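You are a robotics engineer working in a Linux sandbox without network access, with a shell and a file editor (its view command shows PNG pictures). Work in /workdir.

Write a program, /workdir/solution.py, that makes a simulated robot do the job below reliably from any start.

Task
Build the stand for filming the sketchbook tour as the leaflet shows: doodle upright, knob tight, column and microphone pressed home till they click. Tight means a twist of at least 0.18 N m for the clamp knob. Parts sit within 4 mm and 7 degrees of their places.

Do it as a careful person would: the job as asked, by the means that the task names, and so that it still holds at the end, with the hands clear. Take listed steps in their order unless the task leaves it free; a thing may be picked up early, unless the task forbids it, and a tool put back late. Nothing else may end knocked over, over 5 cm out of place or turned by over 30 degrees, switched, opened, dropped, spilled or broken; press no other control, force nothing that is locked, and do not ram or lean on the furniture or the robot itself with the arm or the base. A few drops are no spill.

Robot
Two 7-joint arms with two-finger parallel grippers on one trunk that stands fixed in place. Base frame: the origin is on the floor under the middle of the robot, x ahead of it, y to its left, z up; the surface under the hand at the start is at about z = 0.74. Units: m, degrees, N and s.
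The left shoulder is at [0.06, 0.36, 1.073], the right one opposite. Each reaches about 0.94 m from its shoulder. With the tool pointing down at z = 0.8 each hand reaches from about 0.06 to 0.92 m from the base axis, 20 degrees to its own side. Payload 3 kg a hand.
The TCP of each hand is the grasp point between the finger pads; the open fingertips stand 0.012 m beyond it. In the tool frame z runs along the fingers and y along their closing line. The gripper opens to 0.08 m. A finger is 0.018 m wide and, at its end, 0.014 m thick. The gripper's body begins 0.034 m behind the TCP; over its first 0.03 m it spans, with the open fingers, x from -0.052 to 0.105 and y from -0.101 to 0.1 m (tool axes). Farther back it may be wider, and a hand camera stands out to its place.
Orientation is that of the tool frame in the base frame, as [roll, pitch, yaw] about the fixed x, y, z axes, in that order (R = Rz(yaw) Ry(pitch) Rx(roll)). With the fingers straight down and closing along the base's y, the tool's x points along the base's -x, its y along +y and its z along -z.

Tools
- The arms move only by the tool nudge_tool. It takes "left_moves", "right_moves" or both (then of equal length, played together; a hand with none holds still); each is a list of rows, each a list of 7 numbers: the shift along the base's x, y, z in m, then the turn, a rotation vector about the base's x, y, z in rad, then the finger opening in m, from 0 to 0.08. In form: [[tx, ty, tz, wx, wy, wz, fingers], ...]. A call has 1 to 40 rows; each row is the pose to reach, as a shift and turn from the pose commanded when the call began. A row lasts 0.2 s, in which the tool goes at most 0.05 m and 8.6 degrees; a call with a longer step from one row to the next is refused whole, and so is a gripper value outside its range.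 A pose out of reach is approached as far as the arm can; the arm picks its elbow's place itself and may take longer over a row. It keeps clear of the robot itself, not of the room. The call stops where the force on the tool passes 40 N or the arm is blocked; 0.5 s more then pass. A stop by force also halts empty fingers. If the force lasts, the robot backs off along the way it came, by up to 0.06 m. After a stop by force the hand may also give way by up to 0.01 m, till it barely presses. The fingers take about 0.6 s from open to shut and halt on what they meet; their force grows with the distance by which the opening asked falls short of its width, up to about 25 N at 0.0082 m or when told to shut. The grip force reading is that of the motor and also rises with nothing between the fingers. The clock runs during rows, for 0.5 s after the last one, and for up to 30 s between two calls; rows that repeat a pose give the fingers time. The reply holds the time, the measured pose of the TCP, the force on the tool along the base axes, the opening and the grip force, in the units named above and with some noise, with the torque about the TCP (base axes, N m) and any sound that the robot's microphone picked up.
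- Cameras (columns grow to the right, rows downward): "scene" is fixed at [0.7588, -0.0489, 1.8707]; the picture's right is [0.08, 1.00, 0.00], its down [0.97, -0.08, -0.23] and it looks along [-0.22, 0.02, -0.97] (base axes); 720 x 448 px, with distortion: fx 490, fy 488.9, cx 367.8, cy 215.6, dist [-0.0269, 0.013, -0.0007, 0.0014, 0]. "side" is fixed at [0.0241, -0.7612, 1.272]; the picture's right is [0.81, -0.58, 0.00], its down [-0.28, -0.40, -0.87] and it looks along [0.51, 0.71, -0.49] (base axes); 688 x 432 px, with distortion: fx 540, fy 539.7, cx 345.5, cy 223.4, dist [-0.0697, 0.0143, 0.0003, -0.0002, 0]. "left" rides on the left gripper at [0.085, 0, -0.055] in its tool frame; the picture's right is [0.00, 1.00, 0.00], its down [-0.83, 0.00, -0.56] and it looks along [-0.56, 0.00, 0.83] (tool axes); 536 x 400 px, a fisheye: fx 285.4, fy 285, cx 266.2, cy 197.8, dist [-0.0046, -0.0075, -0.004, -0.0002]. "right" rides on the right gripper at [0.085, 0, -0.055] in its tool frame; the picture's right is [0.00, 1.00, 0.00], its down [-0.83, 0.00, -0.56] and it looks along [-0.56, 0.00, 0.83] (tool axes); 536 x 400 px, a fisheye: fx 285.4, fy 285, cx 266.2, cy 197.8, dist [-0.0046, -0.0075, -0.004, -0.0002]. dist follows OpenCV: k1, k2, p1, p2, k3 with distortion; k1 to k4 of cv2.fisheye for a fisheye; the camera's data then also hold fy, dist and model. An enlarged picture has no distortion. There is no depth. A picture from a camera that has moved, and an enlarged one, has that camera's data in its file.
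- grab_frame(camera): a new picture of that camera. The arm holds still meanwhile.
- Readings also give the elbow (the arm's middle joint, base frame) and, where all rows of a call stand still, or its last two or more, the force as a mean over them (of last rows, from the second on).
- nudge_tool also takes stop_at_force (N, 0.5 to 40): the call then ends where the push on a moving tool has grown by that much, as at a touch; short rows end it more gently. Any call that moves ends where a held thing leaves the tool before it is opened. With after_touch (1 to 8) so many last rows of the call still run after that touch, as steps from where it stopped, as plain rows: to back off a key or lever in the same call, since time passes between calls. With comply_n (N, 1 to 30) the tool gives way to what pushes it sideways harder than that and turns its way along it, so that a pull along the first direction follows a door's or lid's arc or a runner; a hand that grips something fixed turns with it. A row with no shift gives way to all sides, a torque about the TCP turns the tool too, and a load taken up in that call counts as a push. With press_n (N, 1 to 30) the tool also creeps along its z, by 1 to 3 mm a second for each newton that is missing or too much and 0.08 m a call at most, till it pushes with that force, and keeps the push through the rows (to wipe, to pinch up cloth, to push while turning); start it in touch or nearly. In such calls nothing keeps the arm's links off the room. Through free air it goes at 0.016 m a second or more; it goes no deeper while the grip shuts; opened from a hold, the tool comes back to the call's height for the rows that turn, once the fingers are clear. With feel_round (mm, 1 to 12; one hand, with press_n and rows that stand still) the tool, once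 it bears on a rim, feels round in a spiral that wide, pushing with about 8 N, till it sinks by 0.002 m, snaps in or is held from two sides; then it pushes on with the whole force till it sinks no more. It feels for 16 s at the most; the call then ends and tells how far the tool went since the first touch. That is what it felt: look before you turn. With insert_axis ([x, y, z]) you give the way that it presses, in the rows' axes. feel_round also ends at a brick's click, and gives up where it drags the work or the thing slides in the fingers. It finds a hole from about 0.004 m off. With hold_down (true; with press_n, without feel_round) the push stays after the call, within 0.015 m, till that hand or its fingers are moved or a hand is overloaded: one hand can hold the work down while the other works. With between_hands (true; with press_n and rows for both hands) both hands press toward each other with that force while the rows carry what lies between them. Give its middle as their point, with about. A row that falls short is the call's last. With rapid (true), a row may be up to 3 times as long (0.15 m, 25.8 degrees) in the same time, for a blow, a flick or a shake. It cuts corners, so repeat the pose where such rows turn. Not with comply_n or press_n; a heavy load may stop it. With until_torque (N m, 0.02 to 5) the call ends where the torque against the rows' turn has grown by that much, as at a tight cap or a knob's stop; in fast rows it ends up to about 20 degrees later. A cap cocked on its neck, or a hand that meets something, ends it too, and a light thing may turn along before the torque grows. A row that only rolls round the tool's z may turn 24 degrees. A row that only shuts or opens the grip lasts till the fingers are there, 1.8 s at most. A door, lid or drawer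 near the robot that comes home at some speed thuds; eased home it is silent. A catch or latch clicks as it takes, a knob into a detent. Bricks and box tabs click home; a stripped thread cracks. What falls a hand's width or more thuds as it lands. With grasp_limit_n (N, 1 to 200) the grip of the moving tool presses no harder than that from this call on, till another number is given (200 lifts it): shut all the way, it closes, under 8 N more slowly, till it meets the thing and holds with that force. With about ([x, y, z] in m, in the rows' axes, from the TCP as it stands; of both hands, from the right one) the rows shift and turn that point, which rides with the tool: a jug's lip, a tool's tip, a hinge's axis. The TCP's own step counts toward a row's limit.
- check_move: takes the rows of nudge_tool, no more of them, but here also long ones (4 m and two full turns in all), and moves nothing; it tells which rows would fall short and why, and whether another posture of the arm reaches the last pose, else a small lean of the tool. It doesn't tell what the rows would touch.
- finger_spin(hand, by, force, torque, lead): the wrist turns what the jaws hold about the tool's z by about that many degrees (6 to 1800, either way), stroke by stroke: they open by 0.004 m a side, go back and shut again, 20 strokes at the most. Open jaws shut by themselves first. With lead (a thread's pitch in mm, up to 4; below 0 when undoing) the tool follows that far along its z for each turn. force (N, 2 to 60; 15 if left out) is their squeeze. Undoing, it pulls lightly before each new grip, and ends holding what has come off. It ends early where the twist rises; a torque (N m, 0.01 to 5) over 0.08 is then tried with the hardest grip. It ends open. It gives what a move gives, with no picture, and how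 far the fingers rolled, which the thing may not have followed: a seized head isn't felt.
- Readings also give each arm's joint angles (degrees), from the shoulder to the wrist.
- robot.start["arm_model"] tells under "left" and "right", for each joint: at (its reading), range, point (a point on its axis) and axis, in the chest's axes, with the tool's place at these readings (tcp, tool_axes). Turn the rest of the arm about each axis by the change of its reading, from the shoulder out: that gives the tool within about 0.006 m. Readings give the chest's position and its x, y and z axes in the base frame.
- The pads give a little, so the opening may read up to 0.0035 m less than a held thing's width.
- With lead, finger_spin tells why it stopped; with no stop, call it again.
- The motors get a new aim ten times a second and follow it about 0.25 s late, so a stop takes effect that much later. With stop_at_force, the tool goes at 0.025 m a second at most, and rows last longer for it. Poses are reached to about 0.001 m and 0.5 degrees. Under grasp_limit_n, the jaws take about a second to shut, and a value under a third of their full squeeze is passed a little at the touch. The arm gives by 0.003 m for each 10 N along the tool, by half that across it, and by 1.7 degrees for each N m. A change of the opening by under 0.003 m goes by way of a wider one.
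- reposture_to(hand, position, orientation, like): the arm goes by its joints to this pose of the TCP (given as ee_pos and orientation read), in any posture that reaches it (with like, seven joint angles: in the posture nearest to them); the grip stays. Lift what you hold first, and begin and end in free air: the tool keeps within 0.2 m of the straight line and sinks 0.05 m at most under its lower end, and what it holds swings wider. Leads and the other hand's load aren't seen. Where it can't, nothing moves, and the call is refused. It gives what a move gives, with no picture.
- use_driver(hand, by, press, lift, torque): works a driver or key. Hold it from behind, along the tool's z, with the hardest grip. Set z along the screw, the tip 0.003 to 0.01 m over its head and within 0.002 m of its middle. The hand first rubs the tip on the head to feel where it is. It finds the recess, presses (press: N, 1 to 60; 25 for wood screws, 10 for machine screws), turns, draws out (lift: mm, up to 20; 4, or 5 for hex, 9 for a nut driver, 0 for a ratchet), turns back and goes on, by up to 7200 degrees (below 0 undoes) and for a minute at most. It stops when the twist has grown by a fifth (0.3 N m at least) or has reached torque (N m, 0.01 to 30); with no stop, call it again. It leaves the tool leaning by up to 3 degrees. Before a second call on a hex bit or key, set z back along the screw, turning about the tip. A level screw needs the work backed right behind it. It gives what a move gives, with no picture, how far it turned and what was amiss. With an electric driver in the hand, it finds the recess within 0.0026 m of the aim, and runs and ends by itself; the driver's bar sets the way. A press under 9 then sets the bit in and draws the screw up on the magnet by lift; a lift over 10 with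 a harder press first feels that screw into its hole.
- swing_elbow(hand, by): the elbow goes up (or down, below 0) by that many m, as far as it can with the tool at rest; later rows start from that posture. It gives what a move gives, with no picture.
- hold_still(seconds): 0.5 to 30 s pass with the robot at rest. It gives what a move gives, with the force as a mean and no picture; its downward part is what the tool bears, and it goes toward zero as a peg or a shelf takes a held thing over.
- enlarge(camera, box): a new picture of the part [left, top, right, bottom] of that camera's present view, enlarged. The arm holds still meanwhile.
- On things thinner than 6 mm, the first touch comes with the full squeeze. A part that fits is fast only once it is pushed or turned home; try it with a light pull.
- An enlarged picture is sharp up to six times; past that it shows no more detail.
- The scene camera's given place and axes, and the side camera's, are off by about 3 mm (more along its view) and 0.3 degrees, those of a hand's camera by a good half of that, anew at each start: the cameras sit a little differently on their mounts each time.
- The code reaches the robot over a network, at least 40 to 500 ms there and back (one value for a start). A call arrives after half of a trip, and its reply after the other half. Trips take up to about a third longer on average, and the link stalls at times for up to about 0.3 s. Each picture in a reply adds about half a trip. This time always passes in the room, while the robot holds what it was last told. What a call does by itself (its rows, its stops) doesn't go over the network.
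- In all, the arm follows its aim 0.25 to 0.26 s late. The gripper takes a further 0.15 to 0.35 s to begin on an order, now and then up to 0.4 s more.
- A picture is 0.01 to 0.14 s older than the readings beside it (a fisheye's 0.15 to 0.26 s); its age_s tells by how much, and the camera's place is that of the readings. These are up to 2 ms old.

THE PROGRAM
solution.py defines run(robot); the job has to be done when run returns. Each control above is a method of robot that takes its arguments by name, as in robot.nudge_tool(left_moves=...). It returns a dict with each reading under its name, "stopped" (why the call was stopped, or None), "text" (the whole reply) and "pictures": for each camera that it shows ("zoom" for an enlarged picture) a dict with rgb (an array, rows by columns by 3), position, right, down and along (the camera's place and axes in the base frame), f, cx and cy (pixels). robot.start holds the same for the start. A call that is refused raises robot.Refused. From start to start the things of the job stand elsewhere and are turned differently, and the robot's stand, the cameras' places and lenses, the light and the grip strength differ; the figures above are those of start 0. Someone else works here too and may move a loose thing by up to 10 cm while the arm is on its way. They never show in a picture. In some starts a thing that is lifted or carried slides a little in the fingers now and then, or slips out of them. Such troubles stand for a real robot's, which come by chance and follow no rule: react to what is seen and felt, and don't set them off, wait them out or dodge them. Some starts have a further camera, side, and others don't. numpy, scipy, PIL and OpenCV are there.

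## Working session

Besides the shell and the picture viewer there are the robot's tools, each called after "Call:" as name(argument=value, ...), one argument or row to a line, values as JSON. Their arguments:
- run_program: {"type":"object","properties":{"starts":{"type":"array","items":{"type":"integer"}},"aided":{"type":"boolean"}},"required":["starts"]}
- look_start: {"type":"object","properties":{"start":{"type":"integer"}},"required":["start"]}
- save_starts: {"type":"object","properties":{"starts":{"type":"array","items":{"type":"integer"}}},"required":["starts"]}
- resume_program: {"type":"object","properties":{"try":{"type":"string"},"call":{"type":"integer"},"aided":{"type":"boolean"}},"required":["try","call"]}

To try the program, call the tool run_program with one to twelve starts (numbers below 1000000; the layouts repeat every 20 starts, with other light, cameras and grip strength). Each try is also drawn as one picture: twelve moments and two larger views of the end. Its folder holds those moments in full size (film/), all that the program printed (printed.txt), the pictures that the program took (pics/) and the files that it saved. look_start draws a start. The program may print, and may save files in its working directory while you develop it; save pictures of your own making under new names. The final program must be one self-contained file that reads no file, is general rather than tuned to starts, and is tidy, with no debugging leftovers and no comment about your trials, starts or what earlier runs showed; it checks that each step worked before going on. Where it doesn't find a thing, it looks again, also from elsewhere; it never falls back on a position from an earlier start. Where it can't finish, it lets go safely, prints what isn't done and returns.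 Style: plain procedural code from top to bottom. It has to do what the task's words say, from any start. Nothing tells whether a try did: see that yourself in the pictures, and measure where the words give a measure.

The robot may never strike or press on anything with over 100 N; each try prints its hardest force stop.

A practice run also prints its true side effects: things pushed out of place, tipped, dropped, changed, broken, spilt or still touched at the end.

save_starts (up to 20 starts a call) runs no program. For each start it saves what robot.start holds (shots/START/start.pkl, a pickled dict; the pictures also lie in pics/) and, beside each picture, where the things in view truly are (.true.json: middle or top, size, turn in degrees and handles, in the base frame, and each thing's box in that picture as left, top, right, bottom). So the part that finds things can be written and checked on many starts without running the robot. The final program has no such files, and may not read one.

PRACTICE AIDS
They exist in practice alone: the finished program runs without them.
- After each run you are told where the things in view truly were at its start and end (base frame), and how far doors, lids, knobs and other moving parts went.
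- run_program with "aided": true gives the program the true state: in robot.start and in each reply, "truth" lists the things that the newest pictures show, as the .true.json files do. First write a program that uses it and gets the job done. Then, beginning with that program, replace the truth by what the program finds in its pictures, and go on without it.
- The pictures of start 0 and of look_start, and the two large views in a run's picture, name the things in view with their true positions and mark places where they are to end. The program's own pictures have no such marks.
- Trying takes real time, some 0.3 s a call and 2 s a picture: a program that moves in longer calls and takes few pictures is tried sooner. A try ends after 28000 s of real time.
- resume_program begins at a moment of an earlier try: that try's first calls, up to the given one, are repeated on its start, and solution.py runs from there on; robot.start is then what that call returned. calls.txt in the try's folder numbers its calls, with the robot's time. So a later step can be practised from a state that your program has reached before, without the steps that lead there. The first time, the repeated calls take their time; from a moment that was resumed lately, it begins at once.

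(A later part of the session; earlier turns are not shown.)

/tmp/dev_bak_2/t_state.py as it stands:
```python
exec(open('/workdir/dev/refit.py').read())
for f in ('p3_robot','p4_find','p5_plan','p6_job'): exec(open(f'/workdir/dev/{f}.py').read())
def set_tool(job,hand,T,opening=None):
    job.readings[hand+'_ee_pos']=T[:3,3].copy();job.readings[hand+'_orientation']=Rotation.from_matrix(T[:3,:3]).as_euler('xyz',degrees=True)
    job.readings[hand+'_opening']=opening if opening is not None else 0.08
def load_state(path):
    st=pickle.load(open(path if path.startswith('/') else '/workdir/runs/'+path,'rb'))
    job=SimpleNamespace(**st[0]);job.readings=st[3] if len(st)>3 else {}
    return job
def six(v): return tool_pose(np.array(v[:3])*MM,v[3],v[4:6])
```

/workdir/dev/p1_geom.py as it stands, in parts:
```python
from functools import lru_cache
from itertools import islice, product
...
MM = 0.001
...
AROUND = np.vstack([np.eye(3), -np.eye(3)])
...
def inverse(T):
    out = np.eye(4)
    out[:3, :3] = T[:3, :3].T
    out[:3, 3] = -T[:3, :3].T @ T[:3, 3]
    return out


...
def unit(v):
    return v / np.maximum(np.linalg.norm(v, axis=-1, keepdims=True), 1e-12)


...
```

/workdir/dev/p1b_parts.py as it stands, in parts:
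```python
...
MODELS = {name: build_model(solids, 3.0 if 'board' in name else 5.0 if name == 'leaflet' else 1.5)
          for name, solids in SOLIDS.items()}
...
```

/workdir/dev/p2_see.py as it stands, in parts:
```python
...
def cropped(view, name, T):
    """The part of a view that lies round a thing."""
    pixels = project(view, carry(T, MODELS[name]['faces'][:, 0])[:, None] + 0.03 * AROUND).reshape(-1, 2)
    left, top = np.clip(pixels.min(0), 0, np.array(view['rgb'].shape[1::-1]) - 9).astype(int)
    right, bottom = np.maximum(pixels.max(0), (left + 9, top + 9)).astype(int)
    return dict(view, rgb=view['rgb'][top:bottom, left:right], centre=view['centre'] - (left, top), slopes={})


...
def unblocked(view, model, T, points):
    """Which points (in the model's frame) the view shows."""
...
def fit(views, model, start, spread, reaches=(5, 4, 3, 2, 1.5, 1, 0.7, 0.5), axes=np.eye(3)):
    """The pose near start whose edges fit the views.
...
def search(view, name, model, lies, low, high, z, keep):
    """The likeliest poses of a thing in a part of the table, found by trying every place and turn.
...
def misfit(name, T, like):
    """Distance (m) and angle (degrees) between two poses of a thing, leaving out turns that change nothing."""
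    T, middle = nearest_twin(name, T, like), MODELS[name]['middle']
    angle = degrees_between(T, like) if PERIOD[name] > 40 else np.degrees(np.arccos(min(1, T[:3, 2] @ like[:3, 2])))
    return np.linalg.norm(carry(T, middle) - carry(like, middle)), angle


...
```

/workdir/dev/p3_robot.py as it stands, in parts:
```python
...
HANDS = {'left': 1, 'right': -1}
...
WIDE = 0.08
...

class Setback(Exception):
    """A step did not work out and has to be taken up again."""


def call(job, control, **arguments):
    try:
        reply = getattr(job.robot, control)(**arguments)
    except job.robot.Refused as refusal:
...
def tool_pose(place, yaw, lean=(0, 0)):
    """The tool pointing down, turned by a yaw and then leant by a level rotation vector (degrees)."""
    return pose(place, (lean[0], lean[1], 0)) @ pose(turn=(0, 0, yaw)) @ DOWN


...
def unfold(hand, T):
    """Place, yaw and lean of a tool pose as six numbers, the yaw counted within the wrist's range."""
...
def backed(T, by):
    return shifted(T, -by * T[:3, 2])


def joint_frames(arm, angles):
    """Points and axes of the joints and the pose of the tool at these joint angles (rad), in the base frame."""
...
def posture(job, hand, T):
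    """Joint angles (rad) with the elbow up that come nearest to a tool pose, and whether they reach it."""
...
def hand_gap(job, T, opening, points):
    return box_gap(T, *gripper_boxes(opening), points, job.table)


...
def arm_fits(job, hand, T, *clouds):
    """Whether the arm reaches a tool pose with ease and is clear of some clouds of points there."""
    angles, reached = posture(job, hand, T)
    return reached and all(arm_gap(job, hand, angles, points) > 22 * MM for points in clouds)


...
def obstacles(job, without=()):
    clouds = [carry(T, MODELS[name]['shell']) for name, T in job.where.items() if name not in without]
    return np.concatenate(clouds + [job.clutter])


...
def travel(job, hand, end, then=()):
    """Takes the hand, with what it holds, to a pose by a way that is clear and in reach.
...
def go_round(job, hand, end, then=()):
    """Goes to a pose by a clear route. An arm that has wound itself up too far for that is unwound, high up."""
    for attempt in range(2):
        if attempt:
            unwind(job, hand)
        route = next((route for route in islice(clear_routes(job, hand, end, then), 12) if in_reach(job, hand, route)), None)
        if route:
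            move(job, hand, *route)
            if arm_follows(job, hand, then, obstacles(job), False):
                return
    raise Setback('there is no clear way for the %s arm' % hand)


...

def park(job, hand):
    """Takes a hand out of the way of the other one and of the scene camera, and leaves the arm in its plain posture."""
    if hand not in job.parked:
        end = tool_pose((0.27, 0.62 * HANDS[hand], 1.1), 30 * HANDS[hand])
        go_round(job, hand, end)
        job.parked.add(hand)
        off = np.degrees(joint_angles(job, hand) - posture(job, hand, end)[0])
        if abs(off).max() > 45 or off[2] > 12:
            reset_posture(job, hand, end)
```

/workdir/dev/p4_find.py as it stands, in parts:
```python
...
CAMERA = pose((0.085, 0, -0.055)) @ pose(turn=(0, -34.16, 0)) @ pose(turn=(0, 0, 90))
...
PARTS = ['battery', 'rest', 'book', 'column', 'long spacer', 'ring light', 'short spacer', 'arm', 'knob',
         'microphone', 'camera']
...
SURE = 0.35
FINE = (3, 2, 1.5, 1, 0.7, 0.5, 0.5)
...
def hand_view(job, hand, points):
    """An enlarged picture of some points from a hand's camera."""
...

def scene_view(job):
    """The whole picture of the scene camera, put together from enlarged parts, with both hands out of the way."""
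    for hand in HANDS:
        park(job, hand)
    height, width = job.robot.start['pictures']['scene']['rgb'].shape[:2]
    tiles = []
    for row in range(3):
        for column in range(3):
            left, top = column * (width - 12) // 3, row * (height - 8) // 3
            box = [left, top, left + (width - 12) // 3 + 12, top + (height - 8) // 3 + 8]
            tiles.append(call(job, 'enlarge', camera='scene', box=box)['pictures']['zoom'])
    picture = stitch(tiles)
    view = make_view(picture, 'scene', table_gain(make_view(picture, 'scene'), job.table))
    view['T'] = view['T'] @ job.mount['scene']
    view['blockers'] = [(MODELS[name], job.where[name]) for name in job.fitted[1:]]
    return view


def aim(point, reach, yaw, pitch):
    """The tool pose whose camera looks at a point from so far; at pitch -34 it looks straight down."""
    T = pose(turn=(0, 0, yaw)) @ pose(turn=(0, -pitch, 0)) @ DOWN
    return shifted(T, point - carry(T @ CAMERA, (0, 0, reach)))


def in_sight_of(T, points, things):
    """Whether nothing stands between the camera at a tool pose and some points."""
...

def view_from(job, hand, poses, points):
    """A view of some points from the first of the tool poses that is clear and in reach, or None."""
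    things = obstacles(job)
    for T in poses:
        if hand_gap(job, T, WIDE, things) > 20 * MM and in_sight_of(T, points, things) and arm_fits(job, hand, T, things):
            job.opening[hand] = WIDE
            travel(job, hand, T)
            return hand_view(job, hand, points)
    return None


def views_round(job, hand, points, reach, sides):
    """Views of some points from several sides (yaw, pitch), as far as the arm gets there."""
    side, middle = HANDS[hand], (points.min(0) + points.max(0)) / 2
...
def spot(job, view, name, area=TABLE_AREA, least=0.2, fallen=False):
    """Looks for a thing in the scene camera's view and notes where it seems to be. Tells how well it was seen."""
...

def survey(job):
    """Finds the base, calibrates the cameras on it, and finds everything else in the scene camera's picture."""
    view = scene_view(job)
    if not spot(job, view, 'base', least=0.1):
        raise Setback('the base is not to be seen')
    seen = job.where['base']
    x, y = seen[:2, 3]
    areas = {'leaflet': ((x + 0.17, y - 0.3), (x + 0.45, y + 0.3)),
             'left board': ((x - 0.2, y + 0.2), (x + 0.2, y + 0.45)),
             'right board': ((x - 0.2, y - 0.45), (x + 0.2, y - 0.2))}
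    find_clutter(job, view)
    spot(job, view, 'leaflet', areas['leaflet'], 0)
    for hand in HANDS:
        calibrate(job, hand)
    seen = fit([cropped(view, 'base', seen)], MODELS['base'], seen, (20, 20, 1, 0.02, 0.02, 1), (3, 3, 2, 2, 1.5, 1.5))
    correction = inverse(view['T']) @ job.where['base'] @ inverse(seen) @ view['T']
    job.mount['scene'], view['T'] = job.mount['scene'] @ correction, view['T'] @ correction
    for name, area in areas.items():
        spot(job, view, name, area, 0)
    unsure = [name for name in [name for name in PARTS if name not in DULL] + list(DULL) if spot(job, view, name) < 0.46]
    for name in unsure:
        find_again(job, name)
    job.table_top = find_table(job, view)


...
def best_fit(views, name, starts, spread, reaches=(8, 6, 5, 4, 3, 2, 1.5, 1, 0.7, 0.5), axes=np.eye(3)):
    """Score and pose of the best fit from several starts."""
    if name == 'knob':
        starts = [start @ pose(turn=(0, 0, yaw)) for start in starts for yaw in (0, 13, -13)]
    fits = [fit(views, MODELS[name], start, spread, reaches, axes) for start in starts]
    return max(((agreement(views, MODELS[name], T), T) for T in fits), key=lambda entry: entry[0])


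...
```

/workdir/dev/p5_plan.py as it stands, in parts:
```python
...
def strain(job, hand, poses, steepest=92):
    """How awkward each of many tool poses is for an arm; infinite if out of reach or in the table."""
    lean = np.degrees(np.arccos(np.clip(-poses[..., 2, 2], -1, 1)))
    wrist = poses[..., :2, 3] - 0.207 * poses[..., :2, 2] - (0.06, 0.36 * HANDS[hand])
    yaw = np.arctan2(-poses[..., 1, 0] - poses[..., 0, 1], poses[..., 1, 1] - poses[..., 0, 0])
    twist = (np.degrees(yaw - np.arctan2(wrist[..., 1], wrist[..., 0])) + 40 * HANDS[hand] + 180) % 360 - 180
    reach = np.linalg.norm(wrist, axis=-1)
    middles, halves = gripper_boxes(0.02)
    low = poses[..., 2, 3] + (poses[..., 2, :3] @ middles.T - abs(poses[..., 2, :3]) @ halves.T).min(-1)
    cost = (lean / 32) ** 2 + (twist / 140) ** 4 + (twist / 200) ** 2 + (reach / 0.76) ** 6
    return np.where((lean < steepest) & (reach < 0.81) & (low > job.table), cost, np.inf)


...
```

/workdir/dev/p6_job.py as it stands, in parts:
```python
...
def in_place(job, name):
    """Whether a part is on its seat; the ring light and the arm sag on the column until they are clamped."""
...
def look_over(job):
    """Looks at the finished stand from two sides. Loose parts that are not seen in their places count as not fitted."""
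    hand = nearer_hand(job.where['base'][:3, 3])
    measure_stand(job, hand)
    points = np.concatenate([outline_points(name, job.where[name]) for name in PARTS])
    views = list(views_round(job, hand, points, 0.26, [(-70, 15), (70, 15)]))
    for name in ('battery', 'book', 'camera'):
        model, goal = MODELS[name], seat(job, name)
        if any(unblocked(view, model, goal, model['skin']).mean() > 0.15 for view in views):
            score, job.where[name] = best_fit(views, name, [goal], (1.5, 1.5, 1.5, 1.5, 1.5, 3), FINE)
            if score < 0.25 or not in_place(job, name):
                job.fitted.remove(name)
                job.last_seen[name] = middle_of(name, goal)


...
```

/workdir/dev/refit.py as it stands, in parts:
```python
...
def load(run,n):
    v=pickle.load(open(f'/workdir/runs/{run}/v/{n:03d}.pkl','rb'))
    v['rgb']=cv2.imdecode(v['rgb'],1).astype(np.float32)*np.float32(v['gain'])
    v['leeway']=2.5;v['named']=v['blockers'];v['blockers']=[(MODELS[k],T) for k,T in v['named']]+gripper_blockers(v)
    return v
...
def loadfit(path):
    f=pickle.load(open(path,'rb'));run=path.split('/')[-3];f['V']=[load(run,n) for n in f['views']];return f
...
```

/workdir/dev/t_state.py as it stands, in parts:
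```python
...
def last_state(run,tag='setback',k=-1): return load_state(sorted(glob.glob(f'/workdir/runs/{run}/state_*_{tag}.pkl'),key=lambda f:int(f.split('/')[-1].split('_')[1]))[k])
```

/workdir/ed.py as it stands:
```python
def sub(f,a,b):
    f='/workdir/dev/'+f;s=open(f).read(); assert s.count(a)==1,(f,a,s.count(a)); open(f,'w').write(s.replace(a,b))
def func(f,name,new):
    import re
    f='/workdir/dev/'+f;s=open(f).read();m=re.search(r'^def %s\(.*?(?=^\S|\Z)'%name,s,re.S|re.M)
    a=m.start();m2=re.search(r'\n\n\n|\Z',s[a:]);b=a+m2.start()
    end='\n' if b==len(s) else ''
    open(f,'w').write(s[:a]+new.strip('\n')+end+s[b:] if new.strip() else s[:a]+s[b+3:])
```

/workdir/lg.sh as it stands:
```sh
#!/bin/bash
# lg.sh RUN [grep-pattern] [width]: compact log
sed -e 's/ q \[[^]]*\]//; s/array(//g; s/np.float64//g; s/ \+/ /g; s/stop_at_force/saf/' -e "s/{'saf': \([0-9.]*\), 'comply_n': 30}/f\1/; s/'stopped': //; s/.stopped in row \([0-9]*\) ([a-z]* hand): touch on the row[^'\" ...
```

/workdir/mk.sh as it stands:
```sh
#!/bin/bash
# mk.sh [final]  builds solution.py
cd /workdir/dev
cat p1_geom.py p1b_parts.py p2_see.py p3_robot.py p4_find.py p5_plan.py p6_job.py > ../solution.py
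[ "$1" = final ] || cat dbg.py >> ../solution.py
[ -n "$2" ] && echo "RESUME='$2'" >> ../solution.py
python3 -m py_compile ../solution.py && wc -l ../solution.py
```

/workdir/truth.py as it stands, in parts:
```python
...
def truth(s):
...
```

```bash
cd /workdir; ./lg.sh 022_start66 . 260 | sed -n '/===== long spacer/,/SETBACK/p' | cut -c1-260 | head -30; grep -h 'sight base' runs/0[12][1-9]*/log.txt | awk '{print $4}' | tr -d "[(',"| sort -n | tr '\n' ' '; ./lg.sh 022_start59 'sight|SETB|check' 200 | head -12
```

```text
===== long spacer at call 154 cpu 76
plan long spacer ('left', 'stand', 'cost 7.5', 'tcp', [-5.7, -0. , 60.7]), 'pick', [-129., 32., -27.]), 'place', [-180., 0., -45.]), 'fall', (0.0))
 #156 t282.2 l 22 [359. -198. 885.4 -128.9 32.2 -27.1] F [0.0, 0.6, -0.8] o 0.0797 {'stops so far': '1, the hardest at 40 N'}
fit recognise long spacer v [157] x4 score 0.72 moved [0.08 2.17 -1.18] [0.15 -0.02 0.12] err [-1.1 1. 0.4]
fit recognise long spacer v [157] x4 score 0.60 moved [-0.6 0.95 -0.98] [0.44 -0.05 1.13] err [-1.8 -0.2 0.6]
plan long spacer ('left', 'stand', 'cost 7.8', 'tcp', [-5.7, -0. , 60.7]), 'pick', [-129., 35., -28.]), 'place', [-180., 0., -45.]), 'fall', (0.0))
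 check: left hand would fall short: row 4, 5 (row 4: the arm would meet the other arm; short by 0.005 m and 0.0 degrees; no clear posture reaches the last pose from here; it does with the tool turned by [7.0,
 check: left hand would fall short: row 4, 5, 6, 7 (row 4: the arm would meet the other arm; short by 0.016 m and 1.0 degrees; no clear posture reaches the last pose from here; it does with the tool turned by
 check: left hand would fall short: row 7, 8, 9, 10, 11, 12 (row 7: the arm would meet the other arm; short by 0.016 m and 1.0 degrees; no clear posture reaches the last pose from here; it does with the tool 
 check: left hand would fall short: row 12 (row 12: the arm would meet the other arm; short by 0.006 m and 0.0 degrees; no clear posture reaches the last pose from here; it does with the tool turned by [7.0, 
 check: left hand would fall short: row 9, 10, 11, 12, 13, 14, 15 (row 9: the arm would meet the other arm; short by 0.004 m and 0.0 degrees; no clear posture reaches the last pose from here; it does with the
 check: left hand would fall short: row 14, 15 (row 14: the arm would meet the other arm; short by 0.004 m and 0.0 degrees; no clear posture reaches the last pose from here; it does with the tool turned by [7
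 check: left hand would fall short: row 8, 9, 10, 11 (row 8: the arm would meet the other arm; short by 0.007 m and 0.0 degrees; no clear posture reaches the last pose from here; it does with the tool turned 
 check: left hand would fall short: row 11 (row 11: the arm would meet the other arm; short by 0.022 m and 6.0 degrees; no clear posture reaches the last pose from here; it does with the tool turned by [7.0, 
 check: left hand would fall short: row 10 (row 10: the arm would meet the other arm; short by 0.004 m and 0.0 degrees; no clear posture reaches the last pose from here; it does with the tool turned by [7.0, 
 check: left hand would fall short: row 15, 16, 17 (row 15: the arm would meet the other arm; short by 0.007 m and 0.0 degrees; no clear posture reaches the last pose from here; it does with the tool turned b
 check: left hand would fall short: row 11 (row 11: the arm would meet the other arm; short by 0.006 m and 0.0 degrees; no clear posture reaches the last pose from here; it does with the tool turned by [7.0, 
 check: left hand would fall short: row 12, 13, 14 (row 12: the arm would meet the other arm; short by 0.038 m and 0.0 degrees; no clear posture reaches the last pose from here; it does with the tool turned b
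 #171 t314.7 l 35 {'saf': 10} [451.1 250.2 1119.5 -45.3 0. 0.3] F [-0.6, 0.4, 0.2] o 0.0394 {'stops so far': '1, the hardest at 40 N'}
 #172 t319.3 repos l 0 {'position': [0.45, 0.25, 1.12], 'orientation': [180.0, 0.0, 135.0], 'like': [15.74702614306955, -27.02720315729915, -0.00134401034289355, 138.70093901792708, -0.004031377842472986, 68.33335614230377, -29.255475987851405]} [450.1 250.1 1
 check: left hand would fall short: row 13 (row 13: the arm would meet the other arm; short by 0.012 m and 2.0 degrees; no clear posture reaches the last pose from here; it does with the tool turned by [7.0, 
 check: left hand would fall short: row 16, 17, 18 (row 16: the arm would meet the other arm; short by 0.039 m and 0.0 degrees; no clear posture reaches the last pose from here; it does with the tool turned b
 check: left hand would fall short: row 13, 14 (row 13: the arm would meet the other arm; short by 0.059 m and 0.0 degrees; no clear posture reaches the last pose from here; it does with the tool turned by [7
 check: left hand would fall short: row 17, 18, 19 (row 17: the arm would meet the other arm; short by 0.014 m and 0.0 degrees; no clear posture reaches the last pose from here; it does with the tool turned b
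 check: left hand would fall short: row 14, 15 (row 14: the arm would meet the other arm; short by 0.058 m and 0.0 degrees; no clear posture reaches the last pose from here; it does with the tool turned by [7
 check: left hand would fall short: row 13, 14 (row 13: the arm would meet the other arm; short by 0.036 m and 0.0 degrees; no clear posture reaches the last pose from here; it does with the tool turned by [7
 check: left hand would fall short: row 15, 16 (row 15: the arm would meet the other arm; short by 0.057 m and 0.0 degrees; no clear posture reaches the last pose from here; it does with the tool turned by [7
 check: left hand would fall short: row 16 (row 16: the arm would meet the other arm; short by 0.058 m and 7.0 degrees; no clear posture reaches the last pose from here; it does with the tool turned by [7.0, 
 check: left hand would fall short: row 17, 18 (row 17: the arm would meet the other arm; short by 0.023 m and 0.0 degrees; no clear posture reaches the last pose from here; it does with the tool turned by [7
 check: left hand would fall short: row 14, 15 (row 14: the arm would meet the other arm; short by 0.038 m and 0.0 degrees; no clear posture reaches the last pose from here; it does with the tool turned by [7
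0.06 0.06 0.06 0.07 0.13 0.54 0.55 0.57 0.60 0.66 0.67 0.68 0.69 0.70 0.71 0.72 0.72 0.72 0.72 0.73 0.73 0.74 0.74 0.74 0.76 0.76 0.76 0.77 0.77 0.77 0.77 0.77 0.77 0.77 0.77 0.78 0.78 0.79 0.79 0.79 0.79 0.79 0.79 0.80 0.80 0.81 0.81 0.81 0.81 0.81 0.81 0.81 0.81 0.82 0.82 0.82 0.82 0.82 0.82 0.82 0.83 0.83 0.83 0.83 0.83 0.83 0.84 0.84 0.84 0.85 0.85 0.85 0.86 0.87 sight base scene [('0.13', [0.519, -0.098, 0.762], 1.0), ('0.07', [0.507, -0.101, 0.762], 1.0)]
sight leaflet scene [('0.16', [0.922, 0.2, 0.872], 1.0), ('0.15', [0.938, 0.189, 0.872], 1.0)]
sight leaflet scene [('0.16', [0.911, 0.201, 0.873], 1.0), ('0.15', [0.939, 0.193, 0.873], 1.0)]
sight left board scene [('0.19', [0.399, 0.169, 0.749], 1.0), ('0.15', [0.345, 0.291, 0.749], 1.0)]
sight right board scene [('0.15', [0.471, -0.41, 0.747], 1.0), ('0.14', [0.407, -0.407, 0.747], 1.0)]
sight battery scene []
sight book scene [('0.65', [0.37, -0.467, 0.753], 1.0), ('0.25', [0.377, -0.481, 0.754], 1.0)]
sight short spacer scene [('0.67', [0.341, -0.163, 0.76], 1.0), ('0.67', [0.341, -0.163, 0.76], 1.0)]
sight knob scene [('0.57', [0.285, -0.49, 0.752], 1.0), ('0.05', [0.281, -0.508, 0.752], 1.0)]
sight microphone scene [('0.73', [0.418, -0.363, 0.764], 1.0), ('0.31', [0.633, -0.668, 0.764], 1.0)]
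sight camera scene [('0.06', [0.344, -0.087, 0.762], 1.0), ('0.06', [0.488, -0.116, 0.762], 1.0)]
sight rest scene [('0.15', [0.341, 0.096, 0.753], 1.0), ('0.13', [0.375, 0.244, 0.753], 1.0)]
```

```bash
cd /workdir; cat > /tmp/hid.py <<'E'
exec(open('/workdir/dev/t_state.py').read())
import json,re
job=last_state('022_start66','battery')
seen={}
for f in glob.glob('/workdir/runs/*/pics/000_scene.json')+glob.glob('/workdir/shots/*/pics/000_scene.json'):
    if '020_' in f or re.search(r'runs/0(0\d|1[0-5])_',f): continue
    s=int(re.search(r'(?:start|shots/)(\d+)',f).group(1));seen[s]=np.array(json.load(open(f))['position'])
def share(hand,T,eye):
    q,ok=posture(job,hand,T)
    joints = joint_frames(job.arms[hand], q)[0]
    chain = [joints[1], joints[3], joints[5], backed(T, 0.2)[:3, 3], T[:3, 3]]
    balls = np.concatenate([np.linspace(a, b, 6) for a, b in zip(chain, chain[1:])]) - eye
    rays = unit(np.array([(x, y, job.table) for x in np.arange(0.3, 0.8, 0.04) for y in np.arange(-0.6, 0.5, 0.04)]) - eye)
    return (np.linalg.norm(np.cross(rays[:, None], balls), axis=2) < 0.08).any(1).mean()
C=[(0.27,0.62,1.1,30),(0.5,0.25,1.3,-20),(0.36,0.18,1.2,-45),(0.36,0.15,1.1,-45),(0.4,0.3,1.35,0),(0.06,0.75,1.0,60),(0.45,0.25,1.12,-45)]
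for c in C: print(c,np.degrees(posture(job,'right',tool_pose((c[0],-c[1],c[2]),-c[3]))[0]).round(),posture(job,'right',tool_pose((c[0],-c[1],c[2]),-c[3]))[1])
out=[]
for s,eye in seen.items():
    for hand,k in HANDS.items():
        r=[share(hand,tool_pose((x,y*k,z),w*k),eye) for x,y,z,w in C]
        out.append((r[0],s,hand,eye.round(2),np.round(r,2)))
for o in sorted(out,key=lambda o:-o[0])[:14]: print(*o[1:])
for hand,k in HANDS.items(): print(hand,[round(share(hand,tool_pose((x,y*k,z),w*k),seen[59]*[1,-1,1]),2) for x,y,z,w in C])
E
OMP_NUM_THREADS=1 python3 /tmp/hid.py
```

```text
(0.27, 0.62, 1.1, 30) [-51. -40.   0. 151.   0.  69. -21.] True
(0.5, 0.25, 1.3, -20) [ 14. -17.   0. 103.  -0.  94.  -6.] True
(0.36, 0.18, 1.2, -45) [ 31. -38.   0. 135.   0.  83. -14.] True
(0.36, 0.15, 1.1, -45) [ 35. -34.   0. 147.   0.  67. -10.] True
(0.4, 0.3, 1.35, 0) [ 10. -32.   0. 108.   0. 104.  10.] True
(0.06, 0.75, 1.0, 60) [-90. -22.  -0. 153.  -0.  49. -30.] True
(0.45, 0.25, 1.12, -45) [ 16. -27.   0. 139.   0.  68. -29.] True
59 right [ 0.05 -0.79  1.49] [0.87 0.   0.02 0.14 0.   0.12 0.08]
70 right [ 0.01 -0.12  1.79] [0.   0.11 0.38 0.42 0.05 0.01 0.26]
70 left [ 0.01 -0.12  1.79] [0.   0.   0.12 0.18 0.   0.   0.06]
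43 left [0.4  0.07 1.85] [0.   0.13 0.12 0.1  0.04 0.   0.15]
43 right [0.4  0.07 1.85] [0.   0.1  0.13 0.13 0.02 0.   0.16]
41 left [ 0.21 -0.04  1.81] [0.   0.02 0.18 0.22 0.   0.   0.1 ]
41 right [ 0.21 -0.04  1.81] [0.   0.1  0.37 0.29 0.08 0.   0.26]
51 left [ 0.73 -0.17  1.82] [0.   0.   0.   0.   0.   0.   0.04]
51 right [ 0.73 -0.17  1.82] [0.   0.06 0.   0.01 0.   0.   0.05]
27 left [ 0.81 -0.2   1.86] [0.   0.   0.   0.   0.   0.   0.03]
27 right [ 0.81 -0.2   1.86] [0.   0.03 0.   0.   0.   0.   0.04]
66 left [ 0.11 -0.02  1.8 ] [0.   0.01 0.18 0.28 0.   0.   0.1 ]
66 right [ 0.11 -0.02  1.8 ] [0.   0.02 0.33 0.38 0.05 0.   0.22]
50 left [0.31 0.06 1.85] [0.   0.09 0.2  0.16 0.03 0.   0.17]
left [np.float64(0.91), np.float64(0.01), np.float64(0.07), np.float64(0.2), np.float64(0.0), np.float64(0.15), np.float64(0.08)]
right [np.float64(0.0), np.float64(0.0), np.float64(0.0), np.float64(0.0), np.float64(0.0), np.float64(0.0), np.float64(0.0)]
```

```bash
cd /workdir; PYTHONPATH=. python3 - <<'E'
from ed import *
sub('p3_robot.py','''def park(job, hand):
    """Takes a hand out of the way of the other one and of the scene camera, and leaves the arm in its plain posture."""
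    if hand not in job.parked:
        end = tool_pose((0.27, 0.62 * HANDS[hand], 1.1), 30 * HANDS[hand])
''','''def parking(hand):
    return tool_pose((0.27, 0.62 * HANDS[hand], 1.1), 30 * HANDS[hand])


def park(job, hand):
    """Takes a hand out of the way of the other one, and leaves the arm in its plain posture."""
    if hand not in job.parked:
        end = parking(hand)
''')
sub('p3_robot.py','''class Setback(Exception):
    """A step did not work out and has to be taken up again."""
''','''class Setback(Exception):
    """A step did not work out and has to be taken up again."""


class NoWay(Setback):
    """No clear way to a pose was found."""
''')
sub('p3_robot.py',"raise Setback('there is no clear way for the %s arm' % hand)","raise NoWay('there is no clear way for the %s arm' % hand)")
sub('p4_find.py','''def scene_view(job):
    """The whole picture of the scene camera, put together from enlarged parts, with both hands out of the way."""
    for hand in HANDS:
        park(job, hand)
''','''def hidden_share(job, hand, T):
    """How much of the table an arm at a tool pose hides from the scene camera."""
    eye = np.array(job.robot.start['pictures']['scene']['position'])
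    joints = joint_frames(job.arms[hand], posture(job, hand, T)[0])[0]
    chain = [joints[1], joints[3], joints[5], backed(T, 0.2)[:3, 3], T[:3, 3]]
    balls = np.concatenate([np.linspace(a, b, 6) for a, b in zip(chain, chain[1:])]) - eye
    rays = unit([(x, y, job.table) for x in np.arange(0.3, 0.8, 0.04) for y in np.arange(-0.6, 0.5, 0.04)] - eye)
    return (np.linalg.norm(np.cross(rays[:, None], balls), axis=2) < 0.08).any(1).mean()


def scene_view(job):
    """The whole picture of the scene camera, put together from enlarged parts, with both hands out of the way."""
    for hand in HANDS:
        park(job, hand)
    for hand in HANDS:
        raised = tool_pose((0.4, 0.3 * HANDS[hand], 1.33), 0)
        if hidden_share(job, hand, raised) < hidden_share(job, hand, parking(hand)) - 0.03:
            travel(job, hand, raised)
''')
func('p4_find.py','view_from','''
def view_from(job, hand, poses, points):
    """A view of some points from the first of the tool poses that is clear and in reach, or None."""
    things = obstacles(job)
    clear = (T for T in poses
             if hand_gap(job, T, WIDE, things) > 20 * MM and in_sight_of(T, points, things) and arm_fits(job, hand, T, things))
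    for T in islice(clear, 2):
        job.opening[hand] = WIDE
        with suppress(NoWay):
            travel(job, hand, T)
            return hand_view(job, hand, points)
    return None
''')
sub('p1_geom.py','from functools import','from contextlib import suppress\nfrom functools import')
sub('p4_find.py','''def survey(job):
    """Finds the base, calibrates the cameras on it, and finds everything else in the scene camera's picture."""
    view = scene_view(job)
    if not spot(job, view, 'base', least=0.1):
        raise Setback('the base is not to be seen')
    seen = job.where['base']
    x, y = seen[:2, 3]
''','''def spot_base_from_above(job):
    """Looks for the base with the hands' cameras, from high over the near side of the table."""
    for hand, pitch in product(HANDS, (-12, 5)):
        middle = np.array([0.56, 0.08 * HANDS[hand], job.table])
        view = view_from(job, hand, [aim(middle, 0.55, 180, pitch - 34)], middle + 0.4 * AROUND * [1, 1, 0])
        if view and spot(job, view, 'base', (middle[:2] - 0.25, middle[:2] + 0.25), SURE):
            return
    raise Setback('the base is not to be seen')


def survey(job):
    """Finds the base, calibrates the cameras on it, and finds everything else in the scene camera's picture."""
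    view = scene_view(job)
    seen = job.where['base'] if spot(job, view, 'base', least=SURE) else None
    if seen is None:
        spot_base_from_above(job)
    x, y = job.where['base'][:2, 3]
''')
sub('p4_find.py','''    seen = fit([cropped(view, 'base', seen)], MODELS['base'], seen, (20, 20, 1, 0.02, 0.02, 1), (3, 3, 2, 2, 1.5, 1.5))
    correction = inverse(view['T']) @ job.where['base'] @ inverse(seen) @ view['T']
    job.mount['scene'], view['T'] = job.mount['scene'] @ correction, view['T'] @ correction
''','''    if seen is not None:
        seen = fit([cropped(view, 'base', seen)], MODELS['base'], seen, (20, 20, 1, 0.02, 0.02, 1), (3, 3, 2, 2, 1.5, 1.5))
        correction = inverse(view['T']) @ job.where['base'] @ inverse(seen) @ view['T']
        job.mount['scene'], view['T'] = job.mount['scene'] @ correction, view['T'] @ correction
''')
sub('p5_plan.py','''    reach = np.linalg.norm(wrist, axis=-1)
''','''    reach, to_other_arm = (np.linalg.norm(wrist + (0, across * HANDS[hand]), axis=-1) for across in (0, 0.72))
''')
sub('p5_plan.py',"+ (reach / 0.76) ** 6\n","+ (reach / 0.76) ** 6 + (0.32 / to_other_arm) ** 8\n")
E
cat > /tmp/t.py <<'E'
exec(open('/workdir/dev/t_state.py').read())
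job=last_state('022_start66','battery')
for hand in HANDS:
  for yaw,pitch in [(180,-46),(180,-29),(0,-30),(0,-45),(-45*HANDS[hand],-34),(0,-55)]:
    middle = np.array([0.56, 0.08 * HANDS[hand], job.table])
    T=aim(middle,0.45,yaw,pitch);print(hand,yaw,pitch,unfold(hand,T),(T@CAMERA)[:3,3],posture(job,hand,T)[1],np.degrees(posture(job,hand,T)[0]).round())
E
OMP_NUM_THREADS=1 python3 /tmp/t.py; python3 - <<'E'
import sys;sys.path.insert(0,'/workdir')
from truth import truth
import numpy as np
print([ (np.round(truth(s)['filming stand base']['centre'][:2],2).tolist(), np.round(truth(s)['filming stand leaflet']['centre'][:2],2).tolist() if 'filming stand leaflet' in truth(s) else None) for s in range(20)])
E
```

```text
left 180 -46 [   0.45    0.08    1.08 -180.     -0.    -46.  ] [0.47 0.08 1.18] True [ 27. -23.  10. 151. -61.  26. -91.]
left 180 -29 [   0.55    0.08    1.1  -180.     -0.    -29.  ] [0.6  0.08 1.19] True [  31.   -8.    1.  132.  -27.   34. -129.]
left 0 -30 [ 0.57  0.08  1.1   0.    0.   30.  ] [0.53 0.08 1.19] True [ 24.  25.   1.  79.  12. 104.  24.]
left 0 -45 [ 0.67  0.08  1.08  0.    0.   45.  ] [0.64 0.08 1.18] False [  9.  57.  28.  34.  -0. 128.  34.]
left -45 -34 [  0.59   0.05   1.1  -45.    24.04  24.04] [0.56 0.08 1.19] True [ 33.  38.  -1.  58.  -7. 117. -14.]
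left 0 -55 [ 0.72  0.08  1.06  0.    0.   55.  ] [0.72 0.08 1.16] False [ -0.  62.  47.  34. -10. 126.  39.]
right 180 -46 [  0.45  -0.08   1.08 180.    -0.   -46.  ] [ 0.47 -0.08  1.18] True [ 27. -23.  10. 151. -61.  26. -91.]
right 180 -29 [  0.55  -0.08   1.1  180.    -0.   -29.  ] [ 0.6  -0.08  1.19] True [  31.   -8.    1.  132.  -27.   34. -129.]
right 0 -30 [ 0.57 -0.08  1.1   0.    0.   30.  ] [ 0.53 -0.08  1.19] True [ 24.  25.   1.  79.  12. 104.  24.]
right 0 -45 [ 0.67 -0.08  1.08  0.    0.   45.  ] [ 0.64 -0.08  1.18] False [  9.  57.  28.  34.  -0. 128.  34.]
right 45 -34 [  0.59  -0.05   1.1   45.   -24.04  24.04] [ 0.56 -0.08  1.19] True [ 33.  38.  -1.  58.  -7. 118. -14.]
right 0 -55 [ 0.72 -0.08  1.06  0.    0.   55.  ] [ 0.72 -0.08  1.16] False [ -0.  62.  47.  34. -10. 126.  39.]
[([0.61, 0.05], [0.84, 0.14]), ([0.56, -0.1], [0.84, -0.07]), ([0.66, 0.05], None), ([0.66, 0.05], None), ([0.56, 0.0], [0.82, -0.05]), ([0.61, 0.05], [0.88, 0.04]), ([0.56, -0.05], [0.83, 0.03]), ([0.66, -0.1], None), ([0.51, 0.05], [0.73, 0.04]), ([0.66, -0.05], [0.94, 0.02]), ([0.51, -0.1], None), ([0.61, -0.1], None), ([0.66, 0.05], None), ([0.61, 0.1], None), ([0.56, -0.05], None), ([0.61, 0.1], [0.86, 0.21]), ([0.66, -0.05], [0.93, 0.03]), ([0.61, 0.1], [0.83, 0.02]), ([0.61, 0.1], [0.9, 0.1]), ([0.51, -0.1], [0.76, -0.11])]
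```

```bash
cd /workdir; PYTHONPATH=. python3 - <<'E'
from ed import *
sub('p4_find.py','''    for hand, pitch in product(HANDS, (-12, 5)):
        middle = np.array([0.56, 0.08 * HANDS[hand], job.table])
        view = view_from(job, hand, [aim(middle, 0.55, 180, pitch - 34)], middle + 0.4 * AROUND * [1, 1, 0])
''','''    for hand, pitch in product(HANDS, (-28, -12)):
        middle = np.array([0.57, 0.05 * HANDS[hand], job.table])
        view = view_from(job, hand, [aim(middle, 0.45, 0, pitch)], middle + 0.28 * AROUND * [1, 1, 0])
''')
sub('p4_find.py',"(middle[:2] - 0.25, middle[:2] + 0.25), SURE):","(middle[:2] - 0.2, middle[:2] + 0.2), 0.8 * SURE):")
E
cat > /tmp/lo.py <<'E'
exec(open('/workdir/dev/t_state.py').read())
for p in sorted(glob.glob('/workdir/runs/%s/v/*_look_over_camera.fit'%sys.argv[1])):
    f=loadfit(p);V=f['V'];W=dict(V[0]['named']);out=[]
    for name in PARTS:
        if name not in W: out.append('-');continue
        m,goal=MODELS[name],W[name]
        vis=max(unblocked(v,m,goal,m['skin']).mean() for v in V)
        s,T=best_fit(V,name,[goal],(1.5,1.5,1.5,1.5,1.5,3),FINE)
        d,a=misfit(name,T,goal)
        out.append('%s v%.2f s%.2f %.1f/%.1f'%(name[:3],vis,s,d/MM,a))
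    print(p.split('/')[-3][4:],len(V),'|'.join(out),flush=True)
E
(OMP_NUM_THREADS=1 python3 /tmp/lo.py '022_*' > /tmp/g22.txt 2>&1 &  OMP_NUM_THREADS=1 python3 /tmp/lo.py '021_*' > /tmp/g21.txt 2>&1; wait); cat /tmp/g21.txt /tmp/g22.txt; ./lg.sh 022_start63 'look_over|SETB|=====' | tail -8
```

```text
start43 2 bat v0.50 s0.57 0.5/0.2|res v0.14 s0.56 1.3/0.2|boo v0.21 s0.43 2.1/0.2|col v0.02 s0.43 2.2/0.6|lon v0.26 s0.73 1.2/0.8|rin v0.36 s0.45 1.5/0.6|sho v0.24 s0.81 0.7/0.7|arm v0.24 s0.51 0.5/0.5|kno v0.37 s0.51 0.9/0.3|mic v0.46 s0.68 0.8/0.1|cam v0.34 s0.71 0.7/0.1
start46 2 bat v0.50 s0.61 0.5/0.7|res v0.15 s0.52 0.7/0.3|boo v0.21 s0.38 1.3/0.4|col v0.02 s0.46 2.1/0.1|lon v0.26 s0.70 0.9/0.6|rin v0.36 s0.38 1.4/0.5|sho v0.25 s0.79 0.8/0.7|arm v0.24 s0.44 0.6/0.4|kno v0.37 s0.46 0.9/0.2|mic v0.46 s0.64 0.7/0.2|cam v0.34 s0.63 1.2/0.4
start48 2 bat v0.50 s0.64 0.4/0.1|res v0.15 s0.61 0.9/0.2|boo v0.21 s0.50 1.0/0.6|col v0.02 s0.52 2.6/0.7|lon v0.26 s0.61 1.0/0.5|rin v0.36 s0.45 1.5/0.5|sho v0.25 s0.87 0.6/0.5|arm v0.24 s0.54 0.6/0.4|kno v0.37 s0.58 1.1/0.2|mic v0.46 s0.75 0.8/0.3|cam v0.34 s0.73 0.6/0.6
start51 2 bat v0.50 s0.59 0.5/0.4|res v0.15 s0.53 0.8/0.5|boo v0.21 s0.44 1.9/0.5|col v0.02 s0.44 2.1/0.5|lon v0.26 s0.61 1.1/0.7|rin v0.36 s0.44 1.4/1.0|sho v0.25 s0.73 0.6/0.7|arm v0.24 s0.46 0.6/0.7|kno v0.37 s0.47 0.9/0.0|mic v0.46 s0.66 0.6/0.2|cam v0.34 s0.65 0.5/0.2
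start52 2 bat v0.50 s0.63 0.3/0.5|res v0.15 s0.60 0.8/0.2|boo v0.21 s0.47 1.3/0.6|col v0.02 s0.45 2.3/0.6|lon v0.26 s0.75 0.9/0.4|rin v0.36 s0.51 1.5/0.4|sho v0.25 s0.85 0.7/0.4|arm v0.24 s0.53 0.6/0.2|kno v0.37 s0.53 0.9/0.1|mic v0.46 s0.74 0.8/0.2|cam v0.34 s0.66 0.8/0.3
start53 2 bat v0.50 s0.60 0.6/0.4|res v0.15 s0.59 0.9/0.1|boo v0.22 s0.53 1.3/0.5|col v0.02 s0.49 2.3/0.4|lon v0.26 s0.72 0.8/0.3|rin v0.37 s0.42 1.6/0.6|sho v0.25 s0.89 0.9/0.6|arm v0.24 s0.55 0.7/0.6|kno v0.36 s0.58 1.3/0.3|mic v0.46 s0.72 0.9/0.3|cam v0.34 s0.74 0.6/0.6
start54 2 bat v0.50 s0.65 0.6/0.2|res v0.15 s0.59 0.9/0.2|boo v0.21 s0.43 1.6/0.8|col v0.02 s0.40 2.3/0.4|lon v0.26 s0.67 1.4/1.0|rin v0.36 s0.44 1.4/0.5|sho v0.25 s0.79 0.7/0.6|arm v0.24 s0.48 0.5/0.2|kno v0.37 s0.50 0.8/0.1|mic v0.46 s0.65 0.8/0.2|cam v0.34 s0.67 0.8/0.3
start55 2 bat v0.50 s0.64 0.8/0.1|res v0.15 s0.58 0.7/0.3|boo v0.22 s0.41 1.7/0.6|col v0.02 s0.41 2.0/0.7|lon v0.26 s0.63 0.9/0.9|rin v0.37 s0.48 1.2/0.6|sho v0.25 s0.78 0.7/1.1|arm v0.24 s0.47 0.3/0.4|kno v0.36 s0.47 0.4/0.3|mic v0.46 s0.64 0.4/0.4|cam v0.34 s0.68 0.5/0.3
start56 2 bat v0.50 s0.67 0.2/0.3|res v0.14 s0.56 0.8/0.6|boo v0.22 s0.39 1.4/0.3|col v0.02 s0.53 2.3/0.2|lon v0.26 s0.70 0.6/0.9|rin v0.37 s0.47 0.9/0.9|sho v0.25 s0.74 0.1/0.6|arm v0.24 s0.43 0.5/0.5|kno v0.37 s0.47 0.5/0.3|mic v0.46 s0.64 0.3/0.3|cam v0.34 s0.66 0.9/0.5
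start57 2 bat v0.50 s0.60 0.5/0.9|res v0.15 s0.59 0.7/0.2|boo v0.21 s0.45 1.0/0.3|col v0.02 s0.37 2.7/0.9|lon v0.26 s0.70 1.0/0.6|rin v0.36 s0.50 1.6/0.6|sho v0.24 s0.86 0.8/0.7|arm v0.24 s0.50 0.8/0.5|kno v0.37 s0.50 1.4/0.1|mic v0.46 s0.69 1.0/0.2|cam v0.34 s0.70 0.9/0.6
start58 2 bat v0.50 s0.59 0.5/0.2|res v0.15 s0.60 0.8/0.1|boo v0.21 s0.46 1.3/0.6|col v0.02 s0.52 2.8/0.6|lon v0.26 s0.64 1.3/0.8|rin v0.36 s0.50 1.7/0.5|sho v0.25 s0.77 1.0/1.3|arm v0.24 s0.49 0.8/0.5|kno v0.37 s0.51 1.3/0.3|mic v0.46 s0.68 0.9/0.4|cam v0.34 s0.68 0.8/0.1
start60 2 bat v0.50 s0.66 0.4/0.2|res v0.14 s0.61 1.0/0.7|boo v0.22 s0.46 1.6/1.4|col v0.02 s0.50 2.4/0.4|lon v0.26 s0.71 0.9/0.8|rin v0.37 s0.51 1.2/0.5|sho v0.25 s0.84 0.4/0.2|arm v0.24 s0.48 0.2/0.4|kno v0.36 s0.50 0.5/0.2|mic v0.46 s0.66 0.3/0.4|cam v0.34 s0.72 0.7/0.4
start63 2 bat v0.50 s0.66 1.3/0.5|res v0.15 s0.58 1.0/0.3|boo v0.22 s0.49 1.4/1.0|col v0.02 s0.48 2.4/0.5|lon v0.26 s0.72 1.0/0.7|rin v0.36 s0.53 1.3/0.3|sho v0.25 s0.87 0.5/0.1|arm v0.24 s0.53 0.4/0.5|kno v0.36 s0.60 0.7/0.1|mic v0.45 s0.02 1.1/0.1|cam v0.34 s0.71 0.6/0.7
start66 2 bat v0.50 s0.62 1.1/0.4|res v0.15 s0.56 1.5/0.5|boo v0.21 s0.32 1.8/0.5|col v0.02 s0.27 2.1/0.4|lon v0.26 s0.66 0.8/0.5|rin v0.36 s0.44 1.1/0.4|sho v0.24 s0.75 0.3/0.6|arm v0.24 s0.46 0.5/0.2|kno v0.37 s0.44 0.8/0.2|mic v0.46 s0.67 0.7/0.3|cam v0.34 s0.61 1.1/0.4
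start70 2 bat v0.50 s0.69 1.1/0.3|res v0.14 s0.60 1.2/0.1|boo v0.22 s0.45 1.8/0.4|col v0.02 s0.35 2.2/0.4|lon v0.26 s0.79 1.1/0.7|rin v0.36 s0.51 1.2/0.8|sho v0.25 s0.84 1.0/0.7|arm v0.24 s0.51 0.5/0.7|kno v0.36 s0.55 0.9/0.2|mic v0.46 s0.67 0.9/0.4|cam v0.34 s0.63 0.5/0.7
===== short spacer at call 272 cpu 105
===== arm at call 304 cpu 108
===== knob at call 331 cpu 115
===== microphone at call 360 cpu 122
===== camera at call 407 cpu 125
fit look_over battery v [463, 466] x1 score 0.66 moved [-0.42 -1.24 0.15] [0.01 -0.51 -0.34] err [0.4 -0.3 0.3]
fit look_over book v [463, 466] x1 score 0.50 moved [-0.33 0.66 -1.22] [-0.02 0.02 1.04] err [0.2 -0.5 -0.8]
fit look_over camera v [463, 466] x1 score 0.72 moved [0.01 -0.47 0.44] [-0.25 -0.47 -0.41] err [0.5 -0.6 0.6]
```

```bash
cd /workdir; PYTHONPATH=. python3 - <<'E'
from ed import *
sub('p6_job.py',"    for name in ('battery', 'book', 'camera'):","    for name in ('battery', 'book', 'microphone', 'camera'):")
sub('p6_job.py',"if score < 0.25 or not in_place(job, name):","if score < 0.2 or not in_place(job, name):")
sub('p6_job.py',"Loose parts that are not seen in their places count as not fitted.","Parts that are not seen in their places count as not fitted.")
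E
./mk.sh; cat >> solution.py <<'E'
_spot = spot
def spot(job, view, name, *a, **k):
    if os.getcwd().endswith('start61') and name == 'base' and view['leeway'] == 1.0 and 'base' not in job.where: return 0
    return _spot(job, view, name, *a, **k)
E
```

```text
2407 ../solution.py
```

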